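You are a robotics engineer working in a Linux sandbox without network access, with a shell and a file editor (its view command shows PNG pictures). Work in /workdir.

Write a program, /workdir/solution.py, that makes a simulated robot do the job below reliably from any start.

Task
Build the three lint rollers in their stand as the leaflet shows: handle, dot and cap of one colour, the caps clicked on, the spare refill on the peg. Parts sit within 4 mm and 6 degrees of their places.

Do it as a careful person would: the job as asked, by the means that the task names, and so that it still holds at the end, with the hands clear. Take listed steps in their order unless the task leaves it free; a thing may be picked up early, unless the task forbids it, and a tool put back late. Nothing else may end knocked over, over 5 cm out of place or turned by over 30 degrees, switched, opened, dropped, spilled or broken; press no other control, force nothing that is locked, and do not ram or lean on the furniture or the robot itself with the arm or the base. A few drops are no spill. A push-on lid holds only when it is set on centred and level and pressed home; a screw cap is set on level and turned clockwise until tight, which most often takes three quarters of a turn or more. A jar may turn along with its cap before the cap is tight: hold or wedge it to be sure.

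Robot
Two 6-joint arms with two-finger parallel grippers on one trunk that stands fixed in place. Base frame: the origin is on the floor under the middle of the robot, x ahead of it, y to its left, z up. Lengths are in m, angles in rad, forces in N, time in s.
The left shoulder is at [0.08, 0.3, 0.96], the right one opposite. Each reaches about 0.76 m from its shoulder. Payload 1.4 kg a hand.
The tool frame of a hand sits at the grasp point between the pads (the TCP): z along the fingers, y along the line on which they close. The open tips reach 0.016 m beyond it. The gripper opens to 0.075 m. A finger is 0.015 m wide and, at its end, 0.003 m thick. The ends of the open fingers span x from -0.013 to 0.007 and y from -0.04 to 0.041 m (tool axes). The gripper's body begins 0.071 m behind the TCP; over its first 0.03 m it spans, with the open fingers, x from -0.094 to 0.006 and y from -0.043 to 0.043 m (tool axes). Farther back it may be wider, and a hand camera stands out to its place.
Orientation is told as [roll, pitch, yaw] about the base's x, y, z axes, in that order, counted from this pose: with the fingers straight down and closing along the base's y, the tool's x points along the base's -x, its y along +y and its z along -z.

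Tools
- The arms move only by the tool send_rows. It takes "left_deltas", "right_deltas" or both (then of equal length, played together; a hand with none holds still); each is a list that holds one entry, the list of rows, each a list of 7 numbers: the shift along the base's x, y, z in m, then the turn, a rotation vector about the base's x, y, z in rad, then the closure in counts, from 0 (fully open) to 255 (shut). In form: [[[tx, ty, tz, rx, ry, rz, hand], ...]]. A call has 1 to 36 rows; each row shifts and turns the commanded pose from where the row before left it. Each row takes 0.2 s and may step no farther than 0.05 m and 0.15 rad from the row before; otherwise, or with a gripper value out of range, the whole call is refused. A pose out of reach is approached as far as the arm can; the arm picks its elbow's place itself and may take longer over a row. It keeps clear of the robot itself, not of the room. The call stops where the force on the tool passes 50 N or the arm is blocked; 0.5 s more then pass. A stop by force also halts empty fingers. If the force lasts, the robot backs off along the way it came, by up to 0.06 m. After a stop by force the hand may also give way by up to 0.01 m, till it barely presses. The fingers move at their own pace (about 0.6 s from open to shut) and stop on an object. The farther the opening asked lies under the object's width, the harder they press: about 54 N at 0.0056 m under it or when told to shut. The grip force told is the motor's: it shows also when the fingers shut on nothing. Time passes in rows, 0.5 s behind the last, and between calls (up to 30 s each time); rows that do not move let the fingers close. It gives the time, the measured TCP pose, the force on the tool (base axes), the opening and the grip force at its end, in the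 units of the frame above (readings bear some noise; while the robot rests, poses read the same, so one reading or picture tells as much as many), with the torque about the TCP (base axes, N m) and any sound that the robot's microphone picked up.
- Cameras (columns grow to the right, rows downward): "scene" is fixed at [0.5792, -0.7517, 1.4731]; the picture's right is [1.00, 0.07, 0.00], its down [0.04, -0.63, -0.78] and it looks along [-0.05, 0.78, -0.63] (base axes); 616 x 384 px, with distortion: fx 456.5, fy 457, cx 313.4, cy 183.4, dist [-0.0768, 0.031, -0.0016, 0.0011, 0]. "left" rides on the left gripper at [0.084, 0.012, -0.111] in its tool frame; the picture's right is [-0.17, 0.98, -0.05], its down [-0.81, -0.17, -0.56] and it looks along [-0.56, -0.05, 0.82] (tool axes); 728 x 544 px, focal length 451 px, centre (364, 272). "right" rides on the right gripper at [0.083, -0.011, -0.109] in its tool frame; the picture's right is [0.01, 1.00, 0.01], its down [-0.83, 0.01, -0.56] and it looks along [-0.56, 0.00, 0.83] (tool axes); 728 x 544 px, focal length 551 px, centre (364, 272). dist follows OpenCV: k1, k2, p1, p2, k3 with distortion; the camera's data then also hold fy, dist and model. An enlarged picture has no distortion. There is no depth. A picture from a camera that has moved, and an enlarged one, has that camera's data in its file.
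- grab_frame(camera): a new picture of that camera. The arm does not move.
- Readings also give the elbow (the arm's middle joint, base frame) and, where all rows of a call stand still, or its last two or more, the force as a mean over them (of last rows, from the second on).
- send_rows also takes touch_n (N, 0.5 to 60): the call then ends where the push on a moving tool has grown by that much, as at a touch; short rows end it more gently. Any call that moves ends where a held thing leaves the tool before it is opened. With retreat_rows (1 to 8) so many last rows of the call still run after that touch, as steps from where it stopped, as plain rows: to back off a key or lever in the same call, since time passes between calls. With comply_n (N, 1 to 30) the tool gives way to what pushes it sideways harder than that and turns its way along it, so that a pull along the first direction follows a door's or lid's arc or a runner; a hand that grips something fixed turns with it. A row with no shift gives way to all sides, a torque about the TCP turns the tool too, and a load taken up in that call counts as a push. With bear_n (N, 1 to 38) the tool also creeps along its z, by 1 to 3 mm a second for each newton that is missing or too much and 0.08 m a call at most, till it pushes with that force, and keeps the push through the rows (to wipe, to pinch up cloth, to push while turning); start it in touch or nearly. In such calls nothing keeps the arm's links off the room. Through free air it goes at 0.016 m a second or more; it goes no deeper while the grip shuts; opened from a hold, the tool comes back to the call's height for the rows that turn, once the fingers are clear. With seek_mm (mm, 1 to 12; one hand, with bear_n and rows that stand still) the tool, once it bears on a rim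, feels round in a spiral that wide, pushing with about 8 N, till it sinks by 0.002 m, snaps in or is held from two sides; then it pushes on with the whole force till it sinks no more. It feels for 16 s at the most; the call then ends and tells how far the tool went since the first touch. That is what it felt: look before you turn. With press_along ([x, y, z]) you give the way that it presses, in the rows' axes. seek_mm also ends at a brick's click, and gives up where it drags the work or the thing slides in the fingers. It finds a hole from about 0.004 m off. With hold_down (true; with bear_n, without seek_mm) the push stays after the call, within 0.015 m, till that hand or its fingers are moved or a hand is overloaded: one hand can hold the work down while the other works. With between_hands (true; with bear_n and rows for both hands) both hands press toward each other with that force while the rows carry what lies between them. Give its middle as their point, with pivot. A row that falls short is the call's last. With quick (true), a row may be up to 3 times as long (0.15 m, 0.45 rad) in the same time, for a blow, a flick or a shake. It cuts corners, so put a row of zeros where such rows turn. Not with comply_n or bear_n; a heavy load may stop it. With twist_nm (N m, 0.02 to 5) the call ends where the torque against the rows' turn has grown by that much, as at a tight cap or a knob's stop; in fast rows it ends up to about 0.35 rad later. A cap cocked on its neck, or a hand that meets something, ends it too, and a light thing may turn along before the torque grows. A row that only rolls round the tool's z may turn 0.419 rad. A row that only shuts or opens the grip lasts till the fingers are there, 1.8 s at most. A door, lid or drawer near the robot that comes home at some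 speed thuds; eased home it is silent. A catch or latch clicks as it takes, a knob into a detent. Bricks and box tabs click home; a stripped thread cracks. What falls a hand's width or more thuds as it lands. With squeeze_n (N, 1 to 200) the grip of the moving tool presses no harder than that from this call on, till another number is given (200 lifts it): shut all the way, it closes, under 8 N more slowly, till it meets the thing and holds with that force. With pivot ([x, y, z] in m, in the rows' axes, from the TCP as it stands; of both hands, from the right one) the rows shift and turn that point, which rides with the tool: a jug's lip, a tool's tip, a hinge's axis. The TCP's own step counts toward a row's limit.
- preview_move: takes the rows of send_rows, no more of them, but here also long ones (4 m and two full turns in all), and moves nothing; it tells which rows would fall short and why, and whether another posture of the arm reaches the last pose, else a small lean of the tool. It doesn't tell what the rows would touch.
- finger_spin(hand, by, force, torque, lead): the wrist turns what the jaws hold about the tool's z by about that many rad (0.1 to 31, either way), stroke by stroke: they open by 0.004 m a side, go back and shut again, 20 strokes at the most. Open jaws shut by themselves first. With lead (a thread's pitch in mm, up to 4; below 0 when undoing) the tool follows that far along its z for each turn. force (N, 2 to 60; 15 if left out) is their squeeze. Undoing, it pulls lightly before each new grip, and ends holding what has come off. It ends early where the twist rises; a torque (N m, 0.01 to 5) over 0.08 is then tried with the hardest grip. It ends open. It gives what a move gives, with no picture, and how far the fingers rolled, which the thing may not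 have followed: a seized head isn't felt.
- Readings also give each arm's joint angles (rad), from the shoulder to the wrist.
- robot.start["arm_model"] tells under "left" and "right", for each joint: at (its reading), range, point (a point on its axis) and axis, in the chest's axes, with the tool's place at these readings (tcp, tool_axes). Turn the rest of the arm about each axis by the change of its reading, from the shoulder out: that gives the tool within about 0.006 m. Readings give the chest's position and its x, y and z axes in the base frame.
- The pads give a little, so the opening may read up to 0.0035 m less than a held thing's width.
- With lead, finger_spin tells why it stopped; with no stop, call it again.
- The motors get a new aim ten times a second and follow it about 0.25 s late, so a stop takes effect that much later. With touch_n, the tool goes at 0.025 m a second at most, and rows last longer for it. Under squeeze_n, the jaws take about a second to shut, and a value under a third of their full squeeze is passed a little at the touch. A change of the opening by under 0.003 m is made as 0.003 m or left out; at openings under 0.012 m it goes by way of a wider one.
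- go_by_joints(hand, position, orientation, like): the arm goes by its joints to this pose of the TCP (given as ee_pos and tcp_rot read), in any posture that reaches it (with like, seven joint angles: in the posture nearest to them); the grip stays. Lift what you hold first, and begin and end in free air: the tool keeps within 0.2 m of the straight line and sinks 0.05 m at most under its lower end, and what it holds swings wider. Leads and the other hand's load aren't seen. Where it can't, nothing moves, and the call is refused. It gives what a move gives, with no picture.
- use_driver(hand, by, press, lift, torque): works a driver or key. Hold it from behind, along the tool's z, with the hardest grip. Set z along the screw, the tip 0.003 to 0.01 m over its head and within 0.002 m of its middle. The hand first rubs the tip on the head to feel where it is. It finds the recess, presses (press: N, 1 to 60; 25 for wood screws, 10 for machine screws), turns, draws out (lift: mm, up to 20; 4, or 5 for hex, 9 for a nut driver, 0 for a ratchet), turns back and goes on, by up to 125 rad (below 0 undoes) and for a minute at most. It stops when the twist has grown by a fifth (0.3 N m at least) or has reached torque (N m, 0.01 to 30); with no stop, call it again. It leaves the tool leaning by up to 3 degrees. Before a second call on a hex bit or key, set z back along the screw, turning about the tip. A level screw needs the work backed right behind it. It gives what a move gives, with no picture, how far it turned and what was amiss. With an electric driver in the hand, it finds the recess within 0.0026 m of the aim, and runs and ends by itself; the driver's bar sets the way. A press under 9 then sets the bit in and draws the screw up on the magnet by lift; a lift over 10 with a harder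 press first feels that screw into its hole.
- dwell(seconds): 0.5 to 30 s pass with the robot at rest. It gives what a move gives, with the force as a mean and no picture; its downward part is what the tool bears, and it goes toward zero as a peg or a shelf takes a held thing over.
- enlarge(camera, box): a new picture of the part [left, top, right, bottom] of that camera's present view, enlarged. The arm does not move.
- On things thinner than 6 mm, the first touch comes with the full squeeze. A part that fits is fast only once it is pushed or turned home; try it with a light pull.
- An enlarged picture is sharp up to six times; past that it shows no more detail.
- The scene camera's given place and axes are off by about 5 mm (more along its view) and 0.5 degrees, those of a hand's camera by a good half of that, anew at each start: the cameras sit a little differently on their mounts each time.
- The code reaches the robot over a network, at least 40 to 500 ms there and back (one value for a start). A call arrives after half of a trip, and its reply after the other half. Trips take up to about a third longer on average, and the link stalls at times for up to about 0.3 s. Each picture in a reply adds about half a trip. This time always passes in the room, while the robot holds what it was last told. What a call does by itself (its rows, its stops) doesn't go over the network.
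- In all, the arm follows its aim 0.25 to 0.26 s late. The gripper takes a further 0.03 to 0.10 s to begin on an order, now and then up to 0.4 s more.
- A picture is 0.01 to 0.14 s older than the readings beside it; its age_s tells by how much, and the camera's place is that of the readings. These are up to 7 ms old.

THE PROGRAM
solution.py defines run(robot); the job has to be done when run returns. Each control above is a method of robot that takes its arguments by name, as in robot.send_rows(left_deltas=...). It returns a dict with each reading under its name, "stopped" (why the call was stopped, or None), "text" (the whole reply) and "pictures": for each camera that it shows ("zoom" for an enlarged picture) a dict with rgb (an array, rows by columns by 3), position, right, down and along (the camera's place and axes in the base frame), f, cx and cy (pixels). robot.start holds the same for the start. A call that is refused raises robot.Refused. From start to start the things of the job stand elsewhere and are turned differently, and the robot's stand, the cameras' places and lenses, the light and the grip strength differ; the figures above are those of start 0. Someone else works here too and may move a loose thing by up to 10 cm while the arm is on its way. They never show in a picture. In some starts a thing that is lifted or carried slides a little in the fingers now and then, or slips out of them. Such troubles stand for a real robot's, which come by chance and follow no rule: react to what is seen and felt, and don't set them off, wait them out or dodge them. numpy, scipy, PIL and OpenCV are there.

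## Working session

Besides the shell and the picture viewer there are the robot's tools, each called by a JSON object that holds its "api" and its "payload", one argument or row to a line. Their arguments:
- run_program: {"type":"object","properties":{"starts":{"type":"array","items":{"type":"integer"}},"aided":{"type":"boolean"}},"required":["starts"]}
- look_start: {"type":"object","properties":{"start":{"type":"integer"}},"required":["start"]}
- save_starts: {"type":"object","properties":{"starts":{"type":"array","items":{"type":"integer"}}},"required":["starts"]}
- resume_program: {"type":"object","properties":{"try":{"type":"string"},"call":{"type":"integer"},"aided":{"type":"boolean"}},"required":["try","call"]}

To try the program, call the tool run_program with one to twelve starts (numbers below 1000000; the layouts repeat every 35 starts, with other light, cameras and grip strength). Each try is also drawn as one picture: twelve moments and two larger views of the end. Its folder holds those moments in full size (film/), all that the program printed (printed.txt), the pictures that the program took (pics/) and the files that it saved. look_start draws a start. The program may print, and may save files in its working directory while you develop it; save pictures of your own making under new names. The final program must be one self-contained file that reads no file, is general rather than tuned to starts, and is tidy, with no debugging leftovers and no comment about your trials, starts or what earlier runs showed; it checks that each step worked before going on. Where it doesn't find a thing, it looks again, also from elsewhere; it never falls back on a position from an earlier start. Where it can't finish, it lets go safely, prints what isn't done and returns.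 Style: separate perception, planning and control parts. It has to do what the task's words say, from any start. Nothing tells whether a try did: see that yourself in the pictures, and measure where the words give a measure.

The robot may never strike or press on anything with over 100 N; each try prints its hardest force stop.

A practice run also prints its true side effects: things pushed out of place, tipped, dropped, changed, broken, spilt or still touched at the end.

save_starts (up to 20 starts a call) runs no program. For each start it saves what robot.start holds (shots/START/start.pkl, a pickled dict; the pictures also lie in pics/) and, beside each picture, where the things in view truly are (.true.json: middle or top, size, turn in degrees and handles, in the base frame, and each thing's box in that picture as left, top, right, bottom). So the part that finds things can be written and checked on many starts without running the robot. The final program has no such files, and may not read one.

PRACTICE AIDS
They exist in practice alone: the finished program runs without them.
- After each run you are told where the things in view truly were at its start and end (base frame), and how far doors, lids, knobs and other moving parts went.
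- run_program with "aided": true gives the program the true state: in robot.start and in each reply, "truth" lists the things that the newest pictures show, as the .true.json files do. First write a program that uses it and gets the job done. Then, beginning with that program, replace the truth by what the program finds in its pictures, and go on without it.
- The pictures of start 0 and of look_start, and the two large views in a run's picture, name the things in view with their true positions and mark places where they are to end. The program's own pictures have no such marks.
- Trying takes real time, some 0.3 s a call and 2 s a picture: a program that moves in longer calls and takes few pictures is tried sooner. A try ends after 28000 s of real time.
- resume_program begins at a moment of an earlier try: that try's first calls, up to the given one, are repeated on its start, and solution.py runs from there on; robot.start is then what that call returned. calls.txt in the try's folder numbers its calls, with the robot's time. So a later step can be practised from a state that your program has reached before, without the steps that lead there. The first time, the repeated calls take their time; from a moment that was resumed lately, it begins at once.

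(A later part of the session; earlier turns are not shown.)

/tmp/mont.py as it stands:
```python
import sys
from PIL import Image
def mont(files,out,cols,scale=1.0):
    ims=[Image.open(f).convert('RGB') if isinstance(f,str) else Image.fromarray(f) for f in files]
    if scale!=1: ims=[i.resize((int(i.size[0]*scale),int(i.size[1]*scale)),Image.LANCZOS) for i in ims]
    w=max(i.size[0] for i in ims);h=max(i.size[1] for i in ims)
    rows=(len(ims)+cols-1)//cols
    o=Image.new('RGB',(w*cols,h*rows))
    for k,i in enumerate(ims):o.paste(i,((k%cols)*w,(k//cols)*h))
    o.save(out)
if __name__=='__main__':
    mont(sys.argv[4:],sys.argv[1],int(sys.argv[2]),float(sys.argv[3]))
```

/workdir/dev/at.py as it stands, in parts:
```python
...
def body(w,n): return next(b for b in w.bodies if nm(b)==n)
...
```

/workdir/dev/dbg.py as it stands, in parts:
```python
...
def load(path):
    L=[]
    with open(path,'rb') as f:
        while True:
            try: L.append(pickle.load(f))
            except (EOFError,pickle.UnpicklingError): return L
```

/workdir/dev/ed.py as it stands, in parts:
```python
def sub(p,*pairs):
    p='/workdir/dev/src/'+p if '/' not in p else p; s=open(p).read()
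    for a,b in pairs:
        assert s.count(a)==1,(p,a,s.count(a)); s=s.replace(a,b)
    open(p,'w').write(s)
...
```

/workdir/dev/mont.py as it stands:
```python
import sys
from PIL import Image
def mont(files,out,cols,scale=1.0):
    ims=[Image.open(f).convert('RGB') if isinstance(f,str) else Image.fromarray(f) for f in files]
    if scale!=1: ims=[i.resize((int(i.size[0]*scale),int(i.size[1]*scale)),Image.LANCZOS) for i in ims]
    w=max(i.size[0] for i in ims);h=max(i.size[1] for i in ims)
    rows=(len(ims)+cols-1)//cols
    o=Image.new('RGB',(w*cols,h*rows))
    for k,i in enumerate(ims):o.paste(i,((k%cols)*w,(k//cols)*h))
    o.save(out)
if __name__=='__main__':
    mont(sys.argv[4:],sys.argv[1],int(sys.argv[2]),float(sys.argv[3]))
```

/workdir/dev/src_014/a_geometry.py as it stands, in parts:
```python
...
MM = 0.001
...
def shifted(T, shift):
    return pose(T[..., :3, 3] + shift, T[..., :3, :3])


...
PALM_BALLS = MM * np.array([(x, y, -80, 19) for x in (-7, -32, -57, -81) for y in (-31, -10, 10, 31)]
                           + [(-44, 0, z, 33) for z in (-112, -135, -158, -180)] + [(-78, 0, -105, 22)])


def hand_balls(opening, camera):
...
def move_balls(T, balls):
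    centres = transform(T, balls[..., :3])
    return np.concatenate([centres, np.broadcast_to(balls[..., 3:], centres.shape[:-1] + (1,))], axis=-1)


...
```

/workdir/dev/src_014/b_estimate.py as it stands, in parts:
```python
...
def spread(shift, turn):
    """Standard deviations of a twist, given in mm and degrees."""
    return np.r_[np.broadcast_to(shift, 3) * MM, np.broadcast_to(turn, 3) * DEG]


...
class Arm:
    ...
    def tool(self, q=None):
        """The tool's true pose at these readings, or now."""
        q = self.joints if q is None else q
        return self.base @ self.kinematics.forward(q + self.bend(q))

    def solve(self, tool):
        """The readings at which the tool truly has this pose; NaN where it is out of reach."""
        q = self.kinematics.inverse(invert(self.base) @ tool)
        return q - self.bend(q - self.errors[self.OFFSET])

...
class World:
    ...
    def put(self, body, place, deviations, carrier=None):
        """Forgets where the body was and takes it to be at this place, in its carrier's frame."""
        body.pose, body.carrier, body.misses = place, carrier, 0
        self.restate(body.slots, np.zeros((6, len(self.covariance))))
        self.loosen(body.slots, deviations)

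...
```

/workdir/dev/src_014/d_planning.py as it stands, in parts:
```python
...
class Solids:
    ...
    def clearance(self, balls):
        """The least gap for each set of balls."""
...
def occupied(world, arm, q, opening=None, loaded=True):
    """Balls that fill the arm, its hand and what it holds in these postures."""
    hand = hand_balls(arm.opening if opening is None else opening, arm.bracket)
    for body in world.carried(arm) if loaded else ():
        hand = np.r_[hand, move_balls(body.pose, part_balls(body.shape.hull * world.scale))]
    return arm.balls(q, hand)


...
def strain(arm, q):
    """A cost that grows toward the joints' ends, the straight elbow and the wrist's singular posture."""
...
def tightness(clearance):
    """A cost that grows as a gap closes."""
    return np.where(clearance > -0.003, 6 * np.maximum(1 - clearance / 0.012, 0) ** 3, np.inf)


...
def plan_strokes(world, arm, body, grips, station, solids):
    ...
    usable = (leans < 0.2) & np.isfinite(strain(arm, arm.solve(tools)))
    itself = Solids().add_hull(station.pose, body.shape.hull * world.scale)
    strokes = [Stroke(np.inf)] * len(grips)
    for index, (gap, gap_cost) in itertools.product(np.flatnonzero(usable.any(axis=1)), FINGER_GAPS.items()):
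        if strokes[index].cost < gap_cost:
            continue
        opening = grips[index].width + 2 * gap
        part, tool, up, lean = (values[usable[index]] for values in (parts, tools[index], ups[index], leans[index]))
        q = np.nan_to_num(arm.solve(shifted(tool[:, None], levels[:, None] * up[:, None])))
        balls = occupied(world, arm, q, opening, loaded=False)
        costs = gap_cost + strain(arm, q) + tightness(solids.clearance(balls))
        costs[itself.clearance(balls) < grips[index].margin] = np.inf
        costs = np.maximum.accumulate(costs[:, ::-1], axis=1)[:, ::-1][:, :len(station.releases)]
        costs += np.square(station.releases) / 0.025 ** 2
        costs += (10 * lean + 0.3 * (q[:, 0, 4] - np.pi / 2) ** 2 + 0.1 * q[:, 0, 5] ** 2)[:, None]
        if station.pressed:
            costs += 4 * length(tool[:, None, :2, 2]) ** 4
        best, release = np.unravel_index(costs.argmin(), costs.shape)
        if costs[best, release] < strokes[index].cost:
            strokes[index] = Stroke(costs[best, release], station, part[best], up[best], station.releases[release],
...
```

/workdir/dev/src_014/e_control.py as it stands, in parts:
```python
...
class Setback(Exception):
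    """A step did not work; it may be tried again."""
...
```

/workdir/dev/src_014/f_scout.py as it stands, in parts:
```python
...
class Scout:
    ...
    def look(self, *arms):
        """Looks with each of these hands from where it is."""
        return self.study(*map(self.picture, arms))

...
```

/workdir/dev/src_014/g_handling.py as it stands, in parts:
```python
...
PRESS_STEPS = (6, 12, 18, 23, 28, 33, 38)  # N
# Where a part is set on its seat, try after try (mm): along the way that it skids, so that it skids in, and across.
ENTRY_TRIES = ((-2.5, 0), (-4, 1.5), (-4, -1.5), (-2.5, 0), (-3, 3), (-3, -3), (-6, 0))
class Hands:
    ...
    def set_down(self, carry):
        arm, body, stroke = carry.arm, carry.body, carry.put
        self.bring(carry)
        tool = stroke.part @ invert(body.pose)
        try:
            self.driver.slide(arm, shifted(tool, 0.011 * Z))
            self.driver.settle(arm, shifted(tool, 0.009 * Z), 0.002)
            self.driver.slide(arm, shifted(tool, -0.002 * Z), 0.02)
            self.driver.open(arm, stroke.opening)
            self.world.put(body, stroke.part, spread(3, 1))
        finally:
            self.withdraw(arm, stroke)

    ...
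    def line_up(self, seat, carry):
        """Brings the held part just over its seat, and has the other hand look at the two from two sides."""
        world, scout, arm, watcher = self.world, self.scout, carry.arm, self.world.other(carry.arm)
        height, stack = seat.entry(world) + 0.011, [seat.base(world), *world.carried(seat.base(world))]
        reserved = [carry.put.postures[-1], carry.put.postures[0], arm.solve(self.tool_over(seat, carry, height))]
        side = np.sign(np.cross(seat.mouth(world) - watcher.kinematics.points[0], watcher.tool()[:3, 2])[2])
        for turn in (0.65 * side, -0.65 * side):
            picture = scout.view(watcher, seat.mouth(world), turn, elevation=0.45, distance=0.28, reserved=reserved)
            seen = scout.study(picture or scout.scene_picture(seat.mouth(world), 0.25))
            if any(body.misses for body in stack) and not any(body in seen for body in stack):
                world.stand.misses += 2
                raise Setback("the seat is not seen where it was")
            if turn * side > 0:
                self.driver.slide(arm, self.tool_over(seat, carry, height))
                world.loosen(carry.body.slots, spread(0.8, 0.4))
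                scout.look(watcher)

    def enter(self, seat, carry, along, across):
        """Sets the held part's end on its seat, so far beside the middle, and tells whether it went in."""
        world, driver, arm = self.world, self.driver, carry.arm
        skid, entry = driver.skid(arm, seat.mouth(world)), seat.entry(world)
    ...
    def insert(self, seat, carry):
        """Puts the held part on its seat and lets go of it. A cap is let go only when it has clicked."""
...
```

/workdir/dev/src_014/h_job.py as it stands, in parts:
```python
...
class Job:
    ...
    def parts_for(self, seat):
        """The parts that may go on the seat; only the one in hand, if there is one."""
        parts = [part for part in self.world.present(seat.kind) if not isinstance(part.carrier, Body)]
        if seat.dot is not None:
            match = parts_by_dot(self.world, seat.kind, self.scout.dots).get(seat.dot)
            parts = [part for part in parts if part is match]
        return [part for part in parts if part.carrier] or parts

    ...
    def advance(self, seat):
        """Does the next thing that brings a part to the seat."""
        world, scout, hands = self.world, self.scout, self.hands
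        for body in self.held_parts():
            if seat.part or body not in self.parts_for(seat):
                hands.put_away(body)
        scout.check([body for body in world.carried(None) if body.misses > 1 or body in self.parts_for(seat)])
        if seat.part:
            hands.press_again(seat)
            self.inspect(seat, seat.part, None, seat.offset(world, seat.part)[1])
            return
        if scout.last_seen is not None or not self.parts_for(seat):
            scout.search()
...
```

View /workdir/runs/014_start3/film.png

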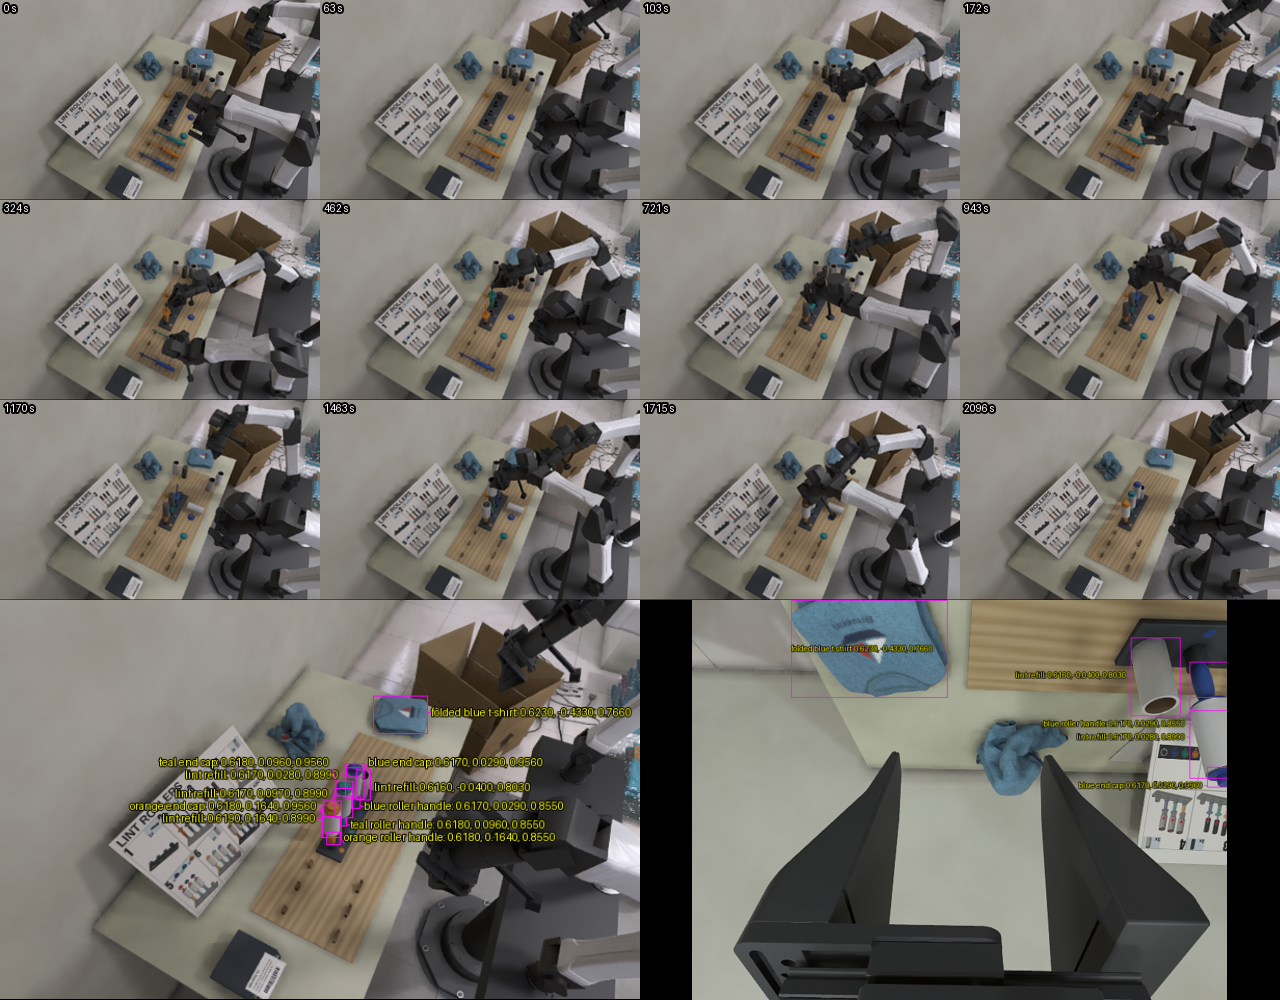

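```bash
cd /workdir; awk -F'[][ ]' '$2>=229 && $2<=400' runs/014_start3/out.txt | cut -c1-170 | grep -v -E "view (left|right)|settle"
```

```text
[229 704s]    pic right h8 h9 d5
[229 704s]     offset [ 0.2 -0.2]
[229 704s] DONE the left drum
[229 704s] FILL the middle drum
[229 704s]   plan d6 right cost 3.1 take 0.0 put 0.0 pitch 36 h 33 rel 0.0 TABLE
[231 721s]     travel right 1 [ 3.1 -0.5 -3.6]
[233 721s]    pic scene r1 r2 r3 r4 d6 d7
[233 721s]    pic right h8 r2 r3 d7 c13
[233 721s]   grasp 
[234 725s]     slide [-1.  -1.2  4.6] F [-1.6, -0.1, 0.8]
[235 725s]    pic right h8 r1 r2 r3 d6 d7 c13
[237 731s]     slide [ 1.4  0.3 -0.1] F [1.8, 0.9, 1.0]
[238 731s]    pic right r2 d6
[240 736s]     close 0.034 36.2
[241 740s]     slide [-0.7  0.6 -3.7] F [0.9, -1.0, -0.4]
[242 740s]    pic right h8 r2 r3 d6 c13
[242 740s]   plan d6 right cost 3.1 take None put 0.0 pitch 35 h 36 rel 0.0 TABLE
[242 740s]   set_down 
[243 748s]     travel right 1 [-1.1 -1.3 -2. ]
[244 748s]    pic right h8 h10 d6
[245 752s]     slide [ 0.8 -0.5  1. ] F [-0.4, 0.8, -1.5]
[249 764s]     slide [1.  1.5 1.2] F [0.8, 1.0, -0.5]
[251 770s]     slide [1.6 2.7 0.9] F [-1.0, -0.6, -1.6]
[251 770s]   plan d6 left cost 0.1 take 0.0 put 0.0 pitch 30 h 32 rel 0.002 GOAL
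[253 779s]     travel right 1 [2.1 2.6 4.3]
[254 783s]     travel left 1 [-1.2  0.5  0.8]
[256 783s]    pic scene s0 h8 h9 h10 d5 d6 c12 c13 MOVED d6:6.3mm,0.3d
[256 783s]    pic left h8 r1 r2 r3 d7
[256 783s] PRINT the middle drum: the drum has shifted
[256 783s]   plan d6 left cost 0.1 take 0.0 put 0.0 pitch 30 h 32 rel 0.002 GOAL
[258 789s]     travel left 1 [-0.8  0.2 -2.1]
[260 789s]    pic scene s0 h8 h9 h10 d5 d6 c12 c13
[260 789s]    pic left h8 r1 r2 r3 d7
[260 789s]   grasp 
[261 793s]     slide [ 3.  -0.1  1.2] F [-0.4, -1.0, -0.3]
[262 793s]    pic left s0 h8 r1 r2 r3 d6 d7 c13
[264 800s]     slide [0.5 0.5 1.4] F [-0.6, 1.1, -0.9]
[265 800s]    pic left s0 h8 r1 r2 d6 c13
[267 805s]     close 0.0343 39.6
[268 809s]     slide [-0.3  1.5 -0.8] F [-2.6, 2.2, -1.4]
[269 809s]    pic left h8 r1 r2 d6 d7
[269 809s]   plan d6 left cost 0.0 take None put 0.0 pitch 30 h 34 rel 0.002 GOAL
[270 816s]     travel left 2 [ 1.4 -0.4 -1.1]
[271 816s]    pic left d6
[271 816s]   line_up 
[272 823s]     travel right 1 [0.5 0.3 0. ]
[273 823s]    pic right h8 h9 h10 d5 d6 err [-2.4 -0.9]
[274 826s]     slide [-0.2  0.1 -3.1] F [-3.3, 1.0, -3.8]
[275 826s]    pic right h8 h9 h10 d5 d6 err [-1.  -0.1]
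[276 831s]     travel right 1 [-0.6 -1.9  0.3]
[277 831s]    pic right h8 h9 h10 d5 d6 err [-0.5  0.1]
[280 842s]     slide [ 0.4 -1.8 -1.1] F [0.1, 0.7, -0.4]
[280 842s]     offset [ 1.6 87.2]
[280 842s]   enter ok -2.5 0.0
[281 847s]     slide [0.5 0.  3.3] F [0.9, 0.5, -0.1]
[282 848s]     offset [2.2 6.2]
[283 854s]     slide [-1.8 -0.6  1.9] F [-3.5, 1.1, -2.5]
[284 854s]    pic right h8 h10 d5 d6
[284 854s]     offset [ 0.3 -0.1]
[284 854s] DONE the middle drum
[284 854s] FILL the right drum
[284 854s]   plan d7 right cost 2.3 take 2.2 put 0.1 pitch 24 h 32 rel 0.002 GOAL
[286 861s]     travel right 1 [-0.6  3.9  0.1]
[288 861s]    pic scene h8 r1 r3 d6 c13
[288 861s]    pic right 
[288 861s]   grasp 
[289 866s]     slide [ 0.2 -0.8  0.1] F [-1.2, 0.8, 0.4]
[290 866s]    pic right r2 r3
[291 870s]     slide [ 0.4 -2.1 -3.1] F [-0.4, -0.2, 0.1]
[292 870s]    pic right r2 r3 c13
[294 875s]     close 0.0381 39.8
[296 882s]     slide [ 0.4  0.4 -0.8] F [4.0, 0.1, -0.7]
[296 882s] PRINT the right drum: the fingers missed the drum
[296 882s]   is_there d7
[297 887s]     travel right 1 [ 3.7 -0.9  2.6]
[298 887s]    pic right s0 r2 r3 d7 c13
[298 887s]   plan d7 right cost 2.3 take 2.2 put 0.1 pitch 24 h 32 rel 0.002 GOAL
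[300 894s]     travel right 1 [-4.   1.4 -3. ]
[302 894s]    pic scene h8 r1 r3 d6 c13
[302 894s]    pic right 
[302 894s]   grasp 
[303 899s]     slide [-0.5  1.3 -0.4] F [-1.6, 0.3, -1.0]
[304 899s]    pic right r2 r3
[306 907s]     slide [ 2.3 -2.1  4. ] F [2.4, 0.3, -0.2]
[307 907s]    pic right r2 r3 c13
[311 919s]     close 0.0384 39.6
[313 925s]     slide [-0.7  0.5 -3.1] F [1.1, -0.3, -0.1]
[313 925s] PRINT the right drum: the fingers missed the drum
[313 925s]   is_there d7
[314 931s]     travel right 1 [ 2.3 -0.5  4.8]
[315 931s]    pic right s0 r2 r3 d7 c13
[315 931s]   plan d7 right cost 2.3 take 2.2 put 0.1 pitch 24 h 32 rel 0.002 GOAL
[317 938s]     travel right 1 [-2.9  1.7 -2.7]
[319 938s]    pic scene h8 r1 r3 d6 c13
[319 938s]    pic right 
[319 938s]   grasp 
[320 942s]     slide [0.7 0.2 0.5] F [-3.3, 0.5, 0.6]
[321 942s]    pic right r2 r3
[322 947s]     slide [-0.1 -1.  -2.1] F [-0.7, -0.3, -1.1]
[323 947s]    pic right r2 r3 c13
[324 949s]     close 0.0384 40.0
[326 956s]     slide [-1.1 -0.9 -4.7] F [-1.3, -0.1, -0.2]
[326 956s] PRINT the right drum: the fingers missed the drum
[326 956s]   is_there d7
[327 961s]     travel right 1 [ 0.9 -0.1 -0.7]
[328 961s]    pic right s0 r2 r3 d7 c13
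[328 961s]   plan d7 right cost 2.3 take 2.2 put 0.1 pitch 24 h 32 rel 0.002 GOAL
[330 968s]     travel right 1 [0.8 0.3 0.4]
[332 968s]    pic scene h8 r1 r3 d6 c13
[332 968s]    pic right 
[332 968s]   grasp 
[333 973s]     slide [-0.6 -0.2 -0.5] F [0.9, 0.5, -0.3]
[334 973s]    pic right r2 r3
[335 978s]     slide [-1.4  0.9  0.6] F [-6.2, -0.6, 1.1]
[336 978s]    pic right r2 r3 c13
[338 983s]     close 0.0384 40.5
[340 989s]     slide [ 2.1  2.6 -0.1] F [-0.2, 0.0, -1.6]
[340 989s] PRINT the right drum: the fingers missed the drum
[340 989s]   is_there d7
[341 994s]     travel right 1 [0.8 0.  2.7]
[342 994s]    pic right s0 r2 r3 d7 c13
[342 994s]   plan d7 right cost 2.3 take 2.2 put 0.1 pitch 24 h 32 rel 0.002 GOAL
[344 1002s]     travel right 1 [-0.2  0.9 -0.5]
[346 1002s]    pic scene h8 r1 r3 d6 c13
[346 1002s]    pic right 
[346 1002s]   grasp 
[347 1006s]     slide [ 2.3 -0.1  2.1] F [1.1, -1.4, -0.4]
[348 1006s]    pic right r2 r3
[351 1017s]     slide [ 0.7 -1.5 -1.2] F [2.9, 1.0, -1.8]
[352 1017s]    pic right r2 r3 c13
[353 1019s]     close 0.0374 38.9
[354 1024s]     slide [-2.5 -0.8 -4.7] F [-1.9, -0.4, -0.8]
[355 1024s]    pic right  MISS d7:0.36
[355 1024s]    pic right  MISS d7:0.06
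[355 1024s]   plan d7 right cost 0.1 take None put 0.1 pitch 24 h 33 rel 0.002 GOAL
[356 1031s]     travel left 1 [ 1.5 -1.6  4.4]
[357 1037s]     travel right 2 [-0.5 -0.5 -0. ]
[358 1037s]    pic right  MISS d7:0.36
[358 1037s]    pic right  MISS d7:0.04
[358 1037s]   line_up 
[359 1043s]     travel left 1 [-1.6  0.4  0.1]
[360 1043s]    pic left h8 h9 h10 r3 d5 d6 MISS r2:0.09 d7:0.44
[361 1046s]     slide [-0.3 -0.8  1.5] F [-2.1, -1.9, -0.4]
[362 1046s]    pic left h8 h9 h10 r3 d5 d6 MISS r2:0.09 d7:0.43
[363 1052s]     travel left 1 [ 0.7  0.6 -1.1]
[364 1052s]    pic left h8 r3 d6 MISS r2:0.36 d7:0.54
[368 1068s]     slide [-1.7  0.4 -3.7] F [-1.2, -1.6, -1.6]
[368 1068s]     offset [ 3.3 84.6]
[368 1068s]   enter ok -2.5 0.0
[369 1074s]     slide [-1.5 -0.2 -5.2] F [-3.8, -1.6, -2.1]
[370 1075s] !! None thud
[370 1075s]     offset [ 2.4 -2.9]
[371 1081s]     slide [-0.8  0.5 -0.4] F [-1.5, -1.7, -0.9]
[372 1081s]    pic left r3 d6 MISS r2:0.32 d7:0.56
[372 1081s]   is_there d7
[373 1086s]     travel left 1 [1.2 0.2 1. ]
[374 1086s]    pic left h8 h9 r3 d5 d6 c13 MISS r2:0.20 d7:0.37
[375 1094s]     travel right 1 [0.5 0.6 4.9]
[376 1098s]     travel left 1 [-0.8 -1.9  2. ]
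[377 1098s]    pic left h8 h9 h10 r3 d5 d6 c13 MISS d7:0.15
[378 1104s]     travel left 1 [0.2 1.9 0. ]
[379 1104s]    pic left s0 h8 h9 r1 r3 d5 d6 c13 MISS r2:0.11 d7:0.46
[379 1104s]   is_there r2
[380 1110s]     travel right 1 [ 0.5 -0.3  0.1]
[381 1110s]    pic right s0 h8 r1 r3 c13 MISS r2:0.23
[382 1117s]     travel left 1 [-0.9 -0.7  0.5]
[383 1121s]     travel right 1 [-2.5  0.6  1. ]
[384 1121s]    pic right s0 h8 h9 h10 r1 r3 r4 MISS r2:0.23
[385 1127s]     travel right 1 [ 2.2 -1.9 -0.3]
[386 1127s]    pic right r1 r4 MISS r2:0.19 r3:0.60
[386 1127s] PRINT the right drum: a refill is no longer where it was
[386 1127s]   search 
[387 1133s]     travel right 1 [-0.2  0.4 -0.6]
[388 1138s]     travel right 1 [-0.7  0.3  0.2]
[389 1138s]    pic right s0 h8 h9 r1 r3 d6
[390 1142s]     travel right 1 [ 0.3 -0.6 -0.8]
[391 1142s]    pic right s0 h8 r1 r3 r4
[392 1146s]     travel right 1 [-1.6  0.1 -1.3]
[393 1146s]    pic right s0 r1 r3 c13
[394 1152s]     travel right 1 [2.2 0.7 1.9]
[395 1152s]    pic scene s0 h8 r1 r3 r4 d5 d6 c13
[395 1152s] found s0[0.616 0.066 0.746] r1[ 0.475 -0.182  0.794] r3[ 0.733 -0.221  0.795] r4[ 0.442 -0.257  0.794] c11[0.498 0.194 0.753] c12[0.506 0.064 0.753] c13[ 0.70
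[396 1166s]     travel right 1 [-1.  -0.1 -4.4]
[397 1166s]    pic right s0 h8 r3 d14 c13
[398 1170s]     travel right 1 [0.4 1.  4.8]
[399 1170s]    pic right s0 h8 r3 d14 c13
[400 1174s]     travel right 1 [ 0.4  0.1 -1.7]
```

```bash
cd /workdir; o=runs/014_start3/ov; python3 dev/mont.py /tmp/m.png 3 0.6 $o/0232.jpg $o/0233.jpg $o/0287.jpg $o/0288.jpg $o/0290.jpg $o/0292.jpg $o/0298.jpg $o/0355.jpg $o/0364.jpg; grep found runs/014_start3/out.txt | cut -c1-600
```

```text
[61 177s] found s0[0.617 0.066 0.746] r1[ 0.475 -0.182  0.794] r2[ 0.62  -0.242  0.795] r3[ 0.733 -0.221  0.795] r4[ 0.442 -0.257  0.794] d5[ 0.579 -0.183  0.795] d6[ 0.549 -0.242  0.795] d7[ 0.664 -0.211  0.795] h8[0.569 0.391 0.771] h9[0.569 0.246 0.771] h10[0.569 0.318 0.771] c11[0.498 0.194 0.753] c12[0.506 0.064 0.753] c13[ 0.702 -0.019  0.754] missing [] scale 1.005
[395 1152s] found s0[0.616 0.066 0.746] r1[ 0.475 -0.182  0.794] r3[ 0.733 -0.221  0.795] r4[ 0.442 -0.257  0.794] c11[0.498 0.194 0.753] c12[0.506 0.064 0.753] c13[ 0.702 -0.019  0.755] d14[ 0.664 -0.212  0.795] missing ['refill'] scale 1.005
[422 1222s] found s0[0.617 0.066 0.746] r1[ 0.475 -0.182  0.794] r3[ 0.733 -0.221  0.795] r4[ 0.442 -0.257  0.794] c11[0.498 0.194 0.753] c12[0.506 0.064 0.753] c13[ 0.702 -0.019  0.755] d14[ 0.664 -0.212  0.795] r15[0.502 0.007 0.768] missing [] scale 1.005
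```

View /tmp/m.png

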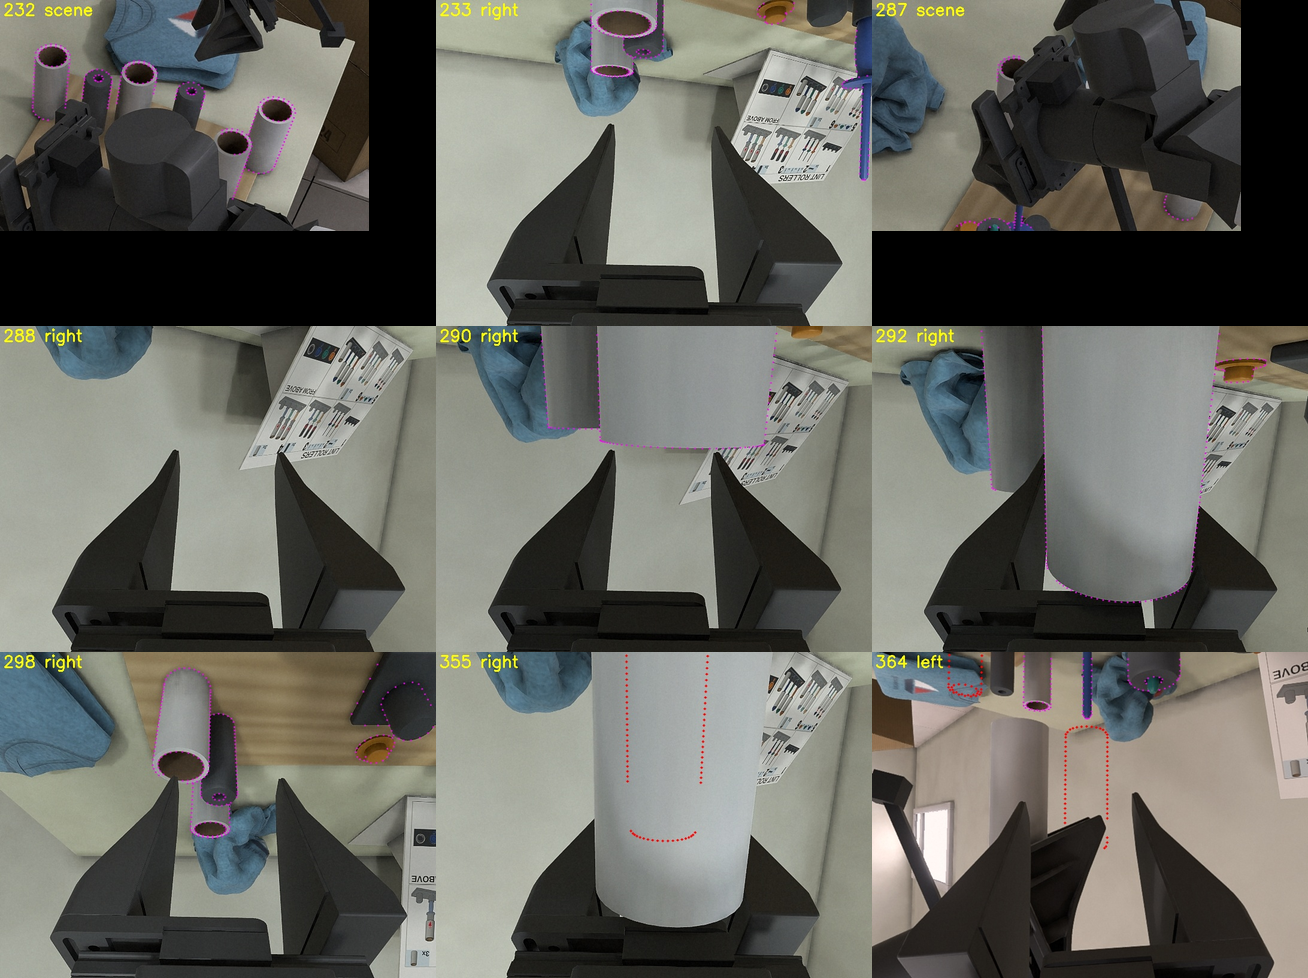

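```bash
cd /workdir; cat > dev/tr.py <<'E'
"""truth moves in a run: python3 dev/tr.py dir [from to] [name]"""
import sys,dbg,numpy as np
L=dbg.load(sys.argv[1]+'/log.pkl'); a,b=(int(sys.argv[2]),int(sys.argv[3])); key=sys.argv[4]
for n in range(a,min(b+1,len(L))):
    r=L[n][2]
    if r.get('pictures'): print(n,list(r['pictures']),[(t['name'].split()[0][0]+t['name'].split()[-1][0],[round(x*1e3,1) for x in t['centre']]) for t in r.get('truth',[]) if any(k in t['name'] for k in key.split(','))])
E
python3 dev/tr.py runs/014_start3 242 265 drum | cut -c1-200; for s in 0 3 2 13; do echo == $s; grep -E "MISS|MOVED" runs/014_start$s/out.txt | sed -E 's/pic (left|right|scene).*(MISS|MOVED)/\1 \2/' | awk -F'[][ ]' '!($2>=355 && $2<=390 && '$s'==3)' | cut -c1-100 | tr -s ' ' | tr '\n' ';' | cut -c1-3000; echo; done
```

```text
242 ['right'] [('rd', [659.0, -215.0, 791.0]), ('rd', [544.0, -246.0, 894.0]), ('rd', [618.0, 164.0, 899.0])]
244 ['right'] [('rd', [659.0, -215.0, 791.0]), ('rd', [468.0, -13.0, 901.0]), ('rd', [618.0, 164.0, 899.0])]
255 ['zoom'] [('rd', [659.0, -215.0, 791.0]), ('rd', [467.0, -6.0, 791.0]), ('rd', [618.0, 164.0, 899.0])]
256 ['left'] [('rd', [659.0, -215.0, 791.0]), ('rd', [467.0, -6.0, 791.0]), ('rd', [618.0, 164.0, 899.0])]
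259 ['zoom'] [('rd', [659.0, -215.0, 791.0]), ('rd', [467.0, -6.0, 791.0]), ('rd', [618.0, 164.0, 899.0])]
260 ['left'] [('rd', [659.0, -215.0, 791.0]), ('rd', [467.0, -6.0, 791.0]), ('rd', [618.0, 164.0, 899.0])]
262 ['left'] [('rd', [659.0, -215.0, 791.0]), ('rd', [467.0, -6.0, 791.0]), ('rd', [618.0, 164.0, 899.0])]
265 ['left'] [('rd', [659.0, -215.0, 791.0]), ('rd', [467.0, -6.0, 791.0]), ('rd', [618.0, 164.0, 899.0])]
== 0

== 3
[125 395s] left MOVED h9:3.7mm,1.1d;[256 783s] scene MOVED d6:6.3mm,0.3d;

== 2
[155 498s] scene MISS r3:0.59;[176 561s] left MOVED r2:3.0mm,1.5d err [-0.7 -0. ];[187 593s] scene MOVED r2:2.7mm,1.5d;[278 860s] scene MISS r3:0.57;[304 932s] right MOVED r1:2.1mm,4.2d;[309 944s] right MOVED r1:1.7mm,3.9d;[374 1119s] scene MISS r3:0.25;[396 1182s] left MOVED c10:0.5mm,3.1d err [0.3 0.1];

== 13
[138 432s] right MOVED r2:2.9mm,2.2d err [-1. 0.5];[180 555s] left MOVED r2:5.1mm,3.0d err [-0.1 0.1];[360 1094s] left MOVED c13:0.8mm,4.6d err [1.6 1.9];[363 1100s] left MOVED r1:3.2mm,1.5d;[395 1183s] left MOVED c11:1.5mm,2.4d;
```

```bash
cd /workdir/dev; free -m; cat /sys/fs/cgroup/memory.max 2>/dev/null; df -h /workdir | tail -1; du -sh ../runs/014_start0; python3 - <<'E'
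from ed import *
sub('a_geometry.py',('''                           + [(-44, 0, z, 33) for z in (-112, -135, -158, -180)] + [(-78, 0, -105, 22)])
''','''                           + [(-44, 0, z, 33) for z in (-112, -135, -158, -180)] + [(-78, 0, -105, 22)])
THROAT_BALLS = MM * np.array([(x, 0, z, 10) for x in (-4, -21, -38) for z in (-40, -56)])  # between the fingers
'''))
sub('d_planning.py',('''        q = np.nan_to_num(arm.solve(shifted(tool[:, None], levels[:, None] * up[:, None])))
        balls = occupied(world, arm, q, opening, loaded=False)
        costs = gap_cost + strain(arm, q) + tightness(solids.clearance(balls))
''','''        line = shifted(tool[:, None], levels[:, None] * up[:, None])
        q = np.nan_to_num(arm.solve(line))
        balls = occupied(world, arm, q, opening, loaded=False)
        room = solids.clearance(np.concatenate([balls, move_balls(line, THROAT_BALLS)], axis=-2))
        costs = gap_cost + strain(arm, q) + tightness(room)
'''))
sub('g_handling.py',('''            self.world.put(body, stroke.part, spread(3, 1))
''','''            self.world.put(body, stroke.part, spread(3, 1))
            body.misses = 1  # it has yet to be seen standing there
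'''),('''                scout.look(watcher)

''','''                scout.look(watcher)
        if carry.body.misses > MOST_MISSES:
            raise Setback(f"the {seat.kind} is not seen in the hand")

'''),('''# Where a part is set on''','''MOST_MISSES = 3  # a held part that is missed in more pictures than this is put down and looked for
# Where a part is set on'''))
sub('h_job.py',('''if seat.part or body not in self.parts_for(seat):''','''if seat.part or body not in self.parts_for(seat) or body.misses > MOST_MISSES:'''))
E
cd ..; python3 dev/build.py h2.py; python3 -c "
import sys; sys.path.insert(0,'dev'); import sol"
```

```text
               total        used        free      shared  buff/cache   available
Mem:            3983         352        3116          13         744        3630
Swap:              0           0           0
/dev/vda        252G  4.8G   77G   6% /
328M	../runs/014_start0
```

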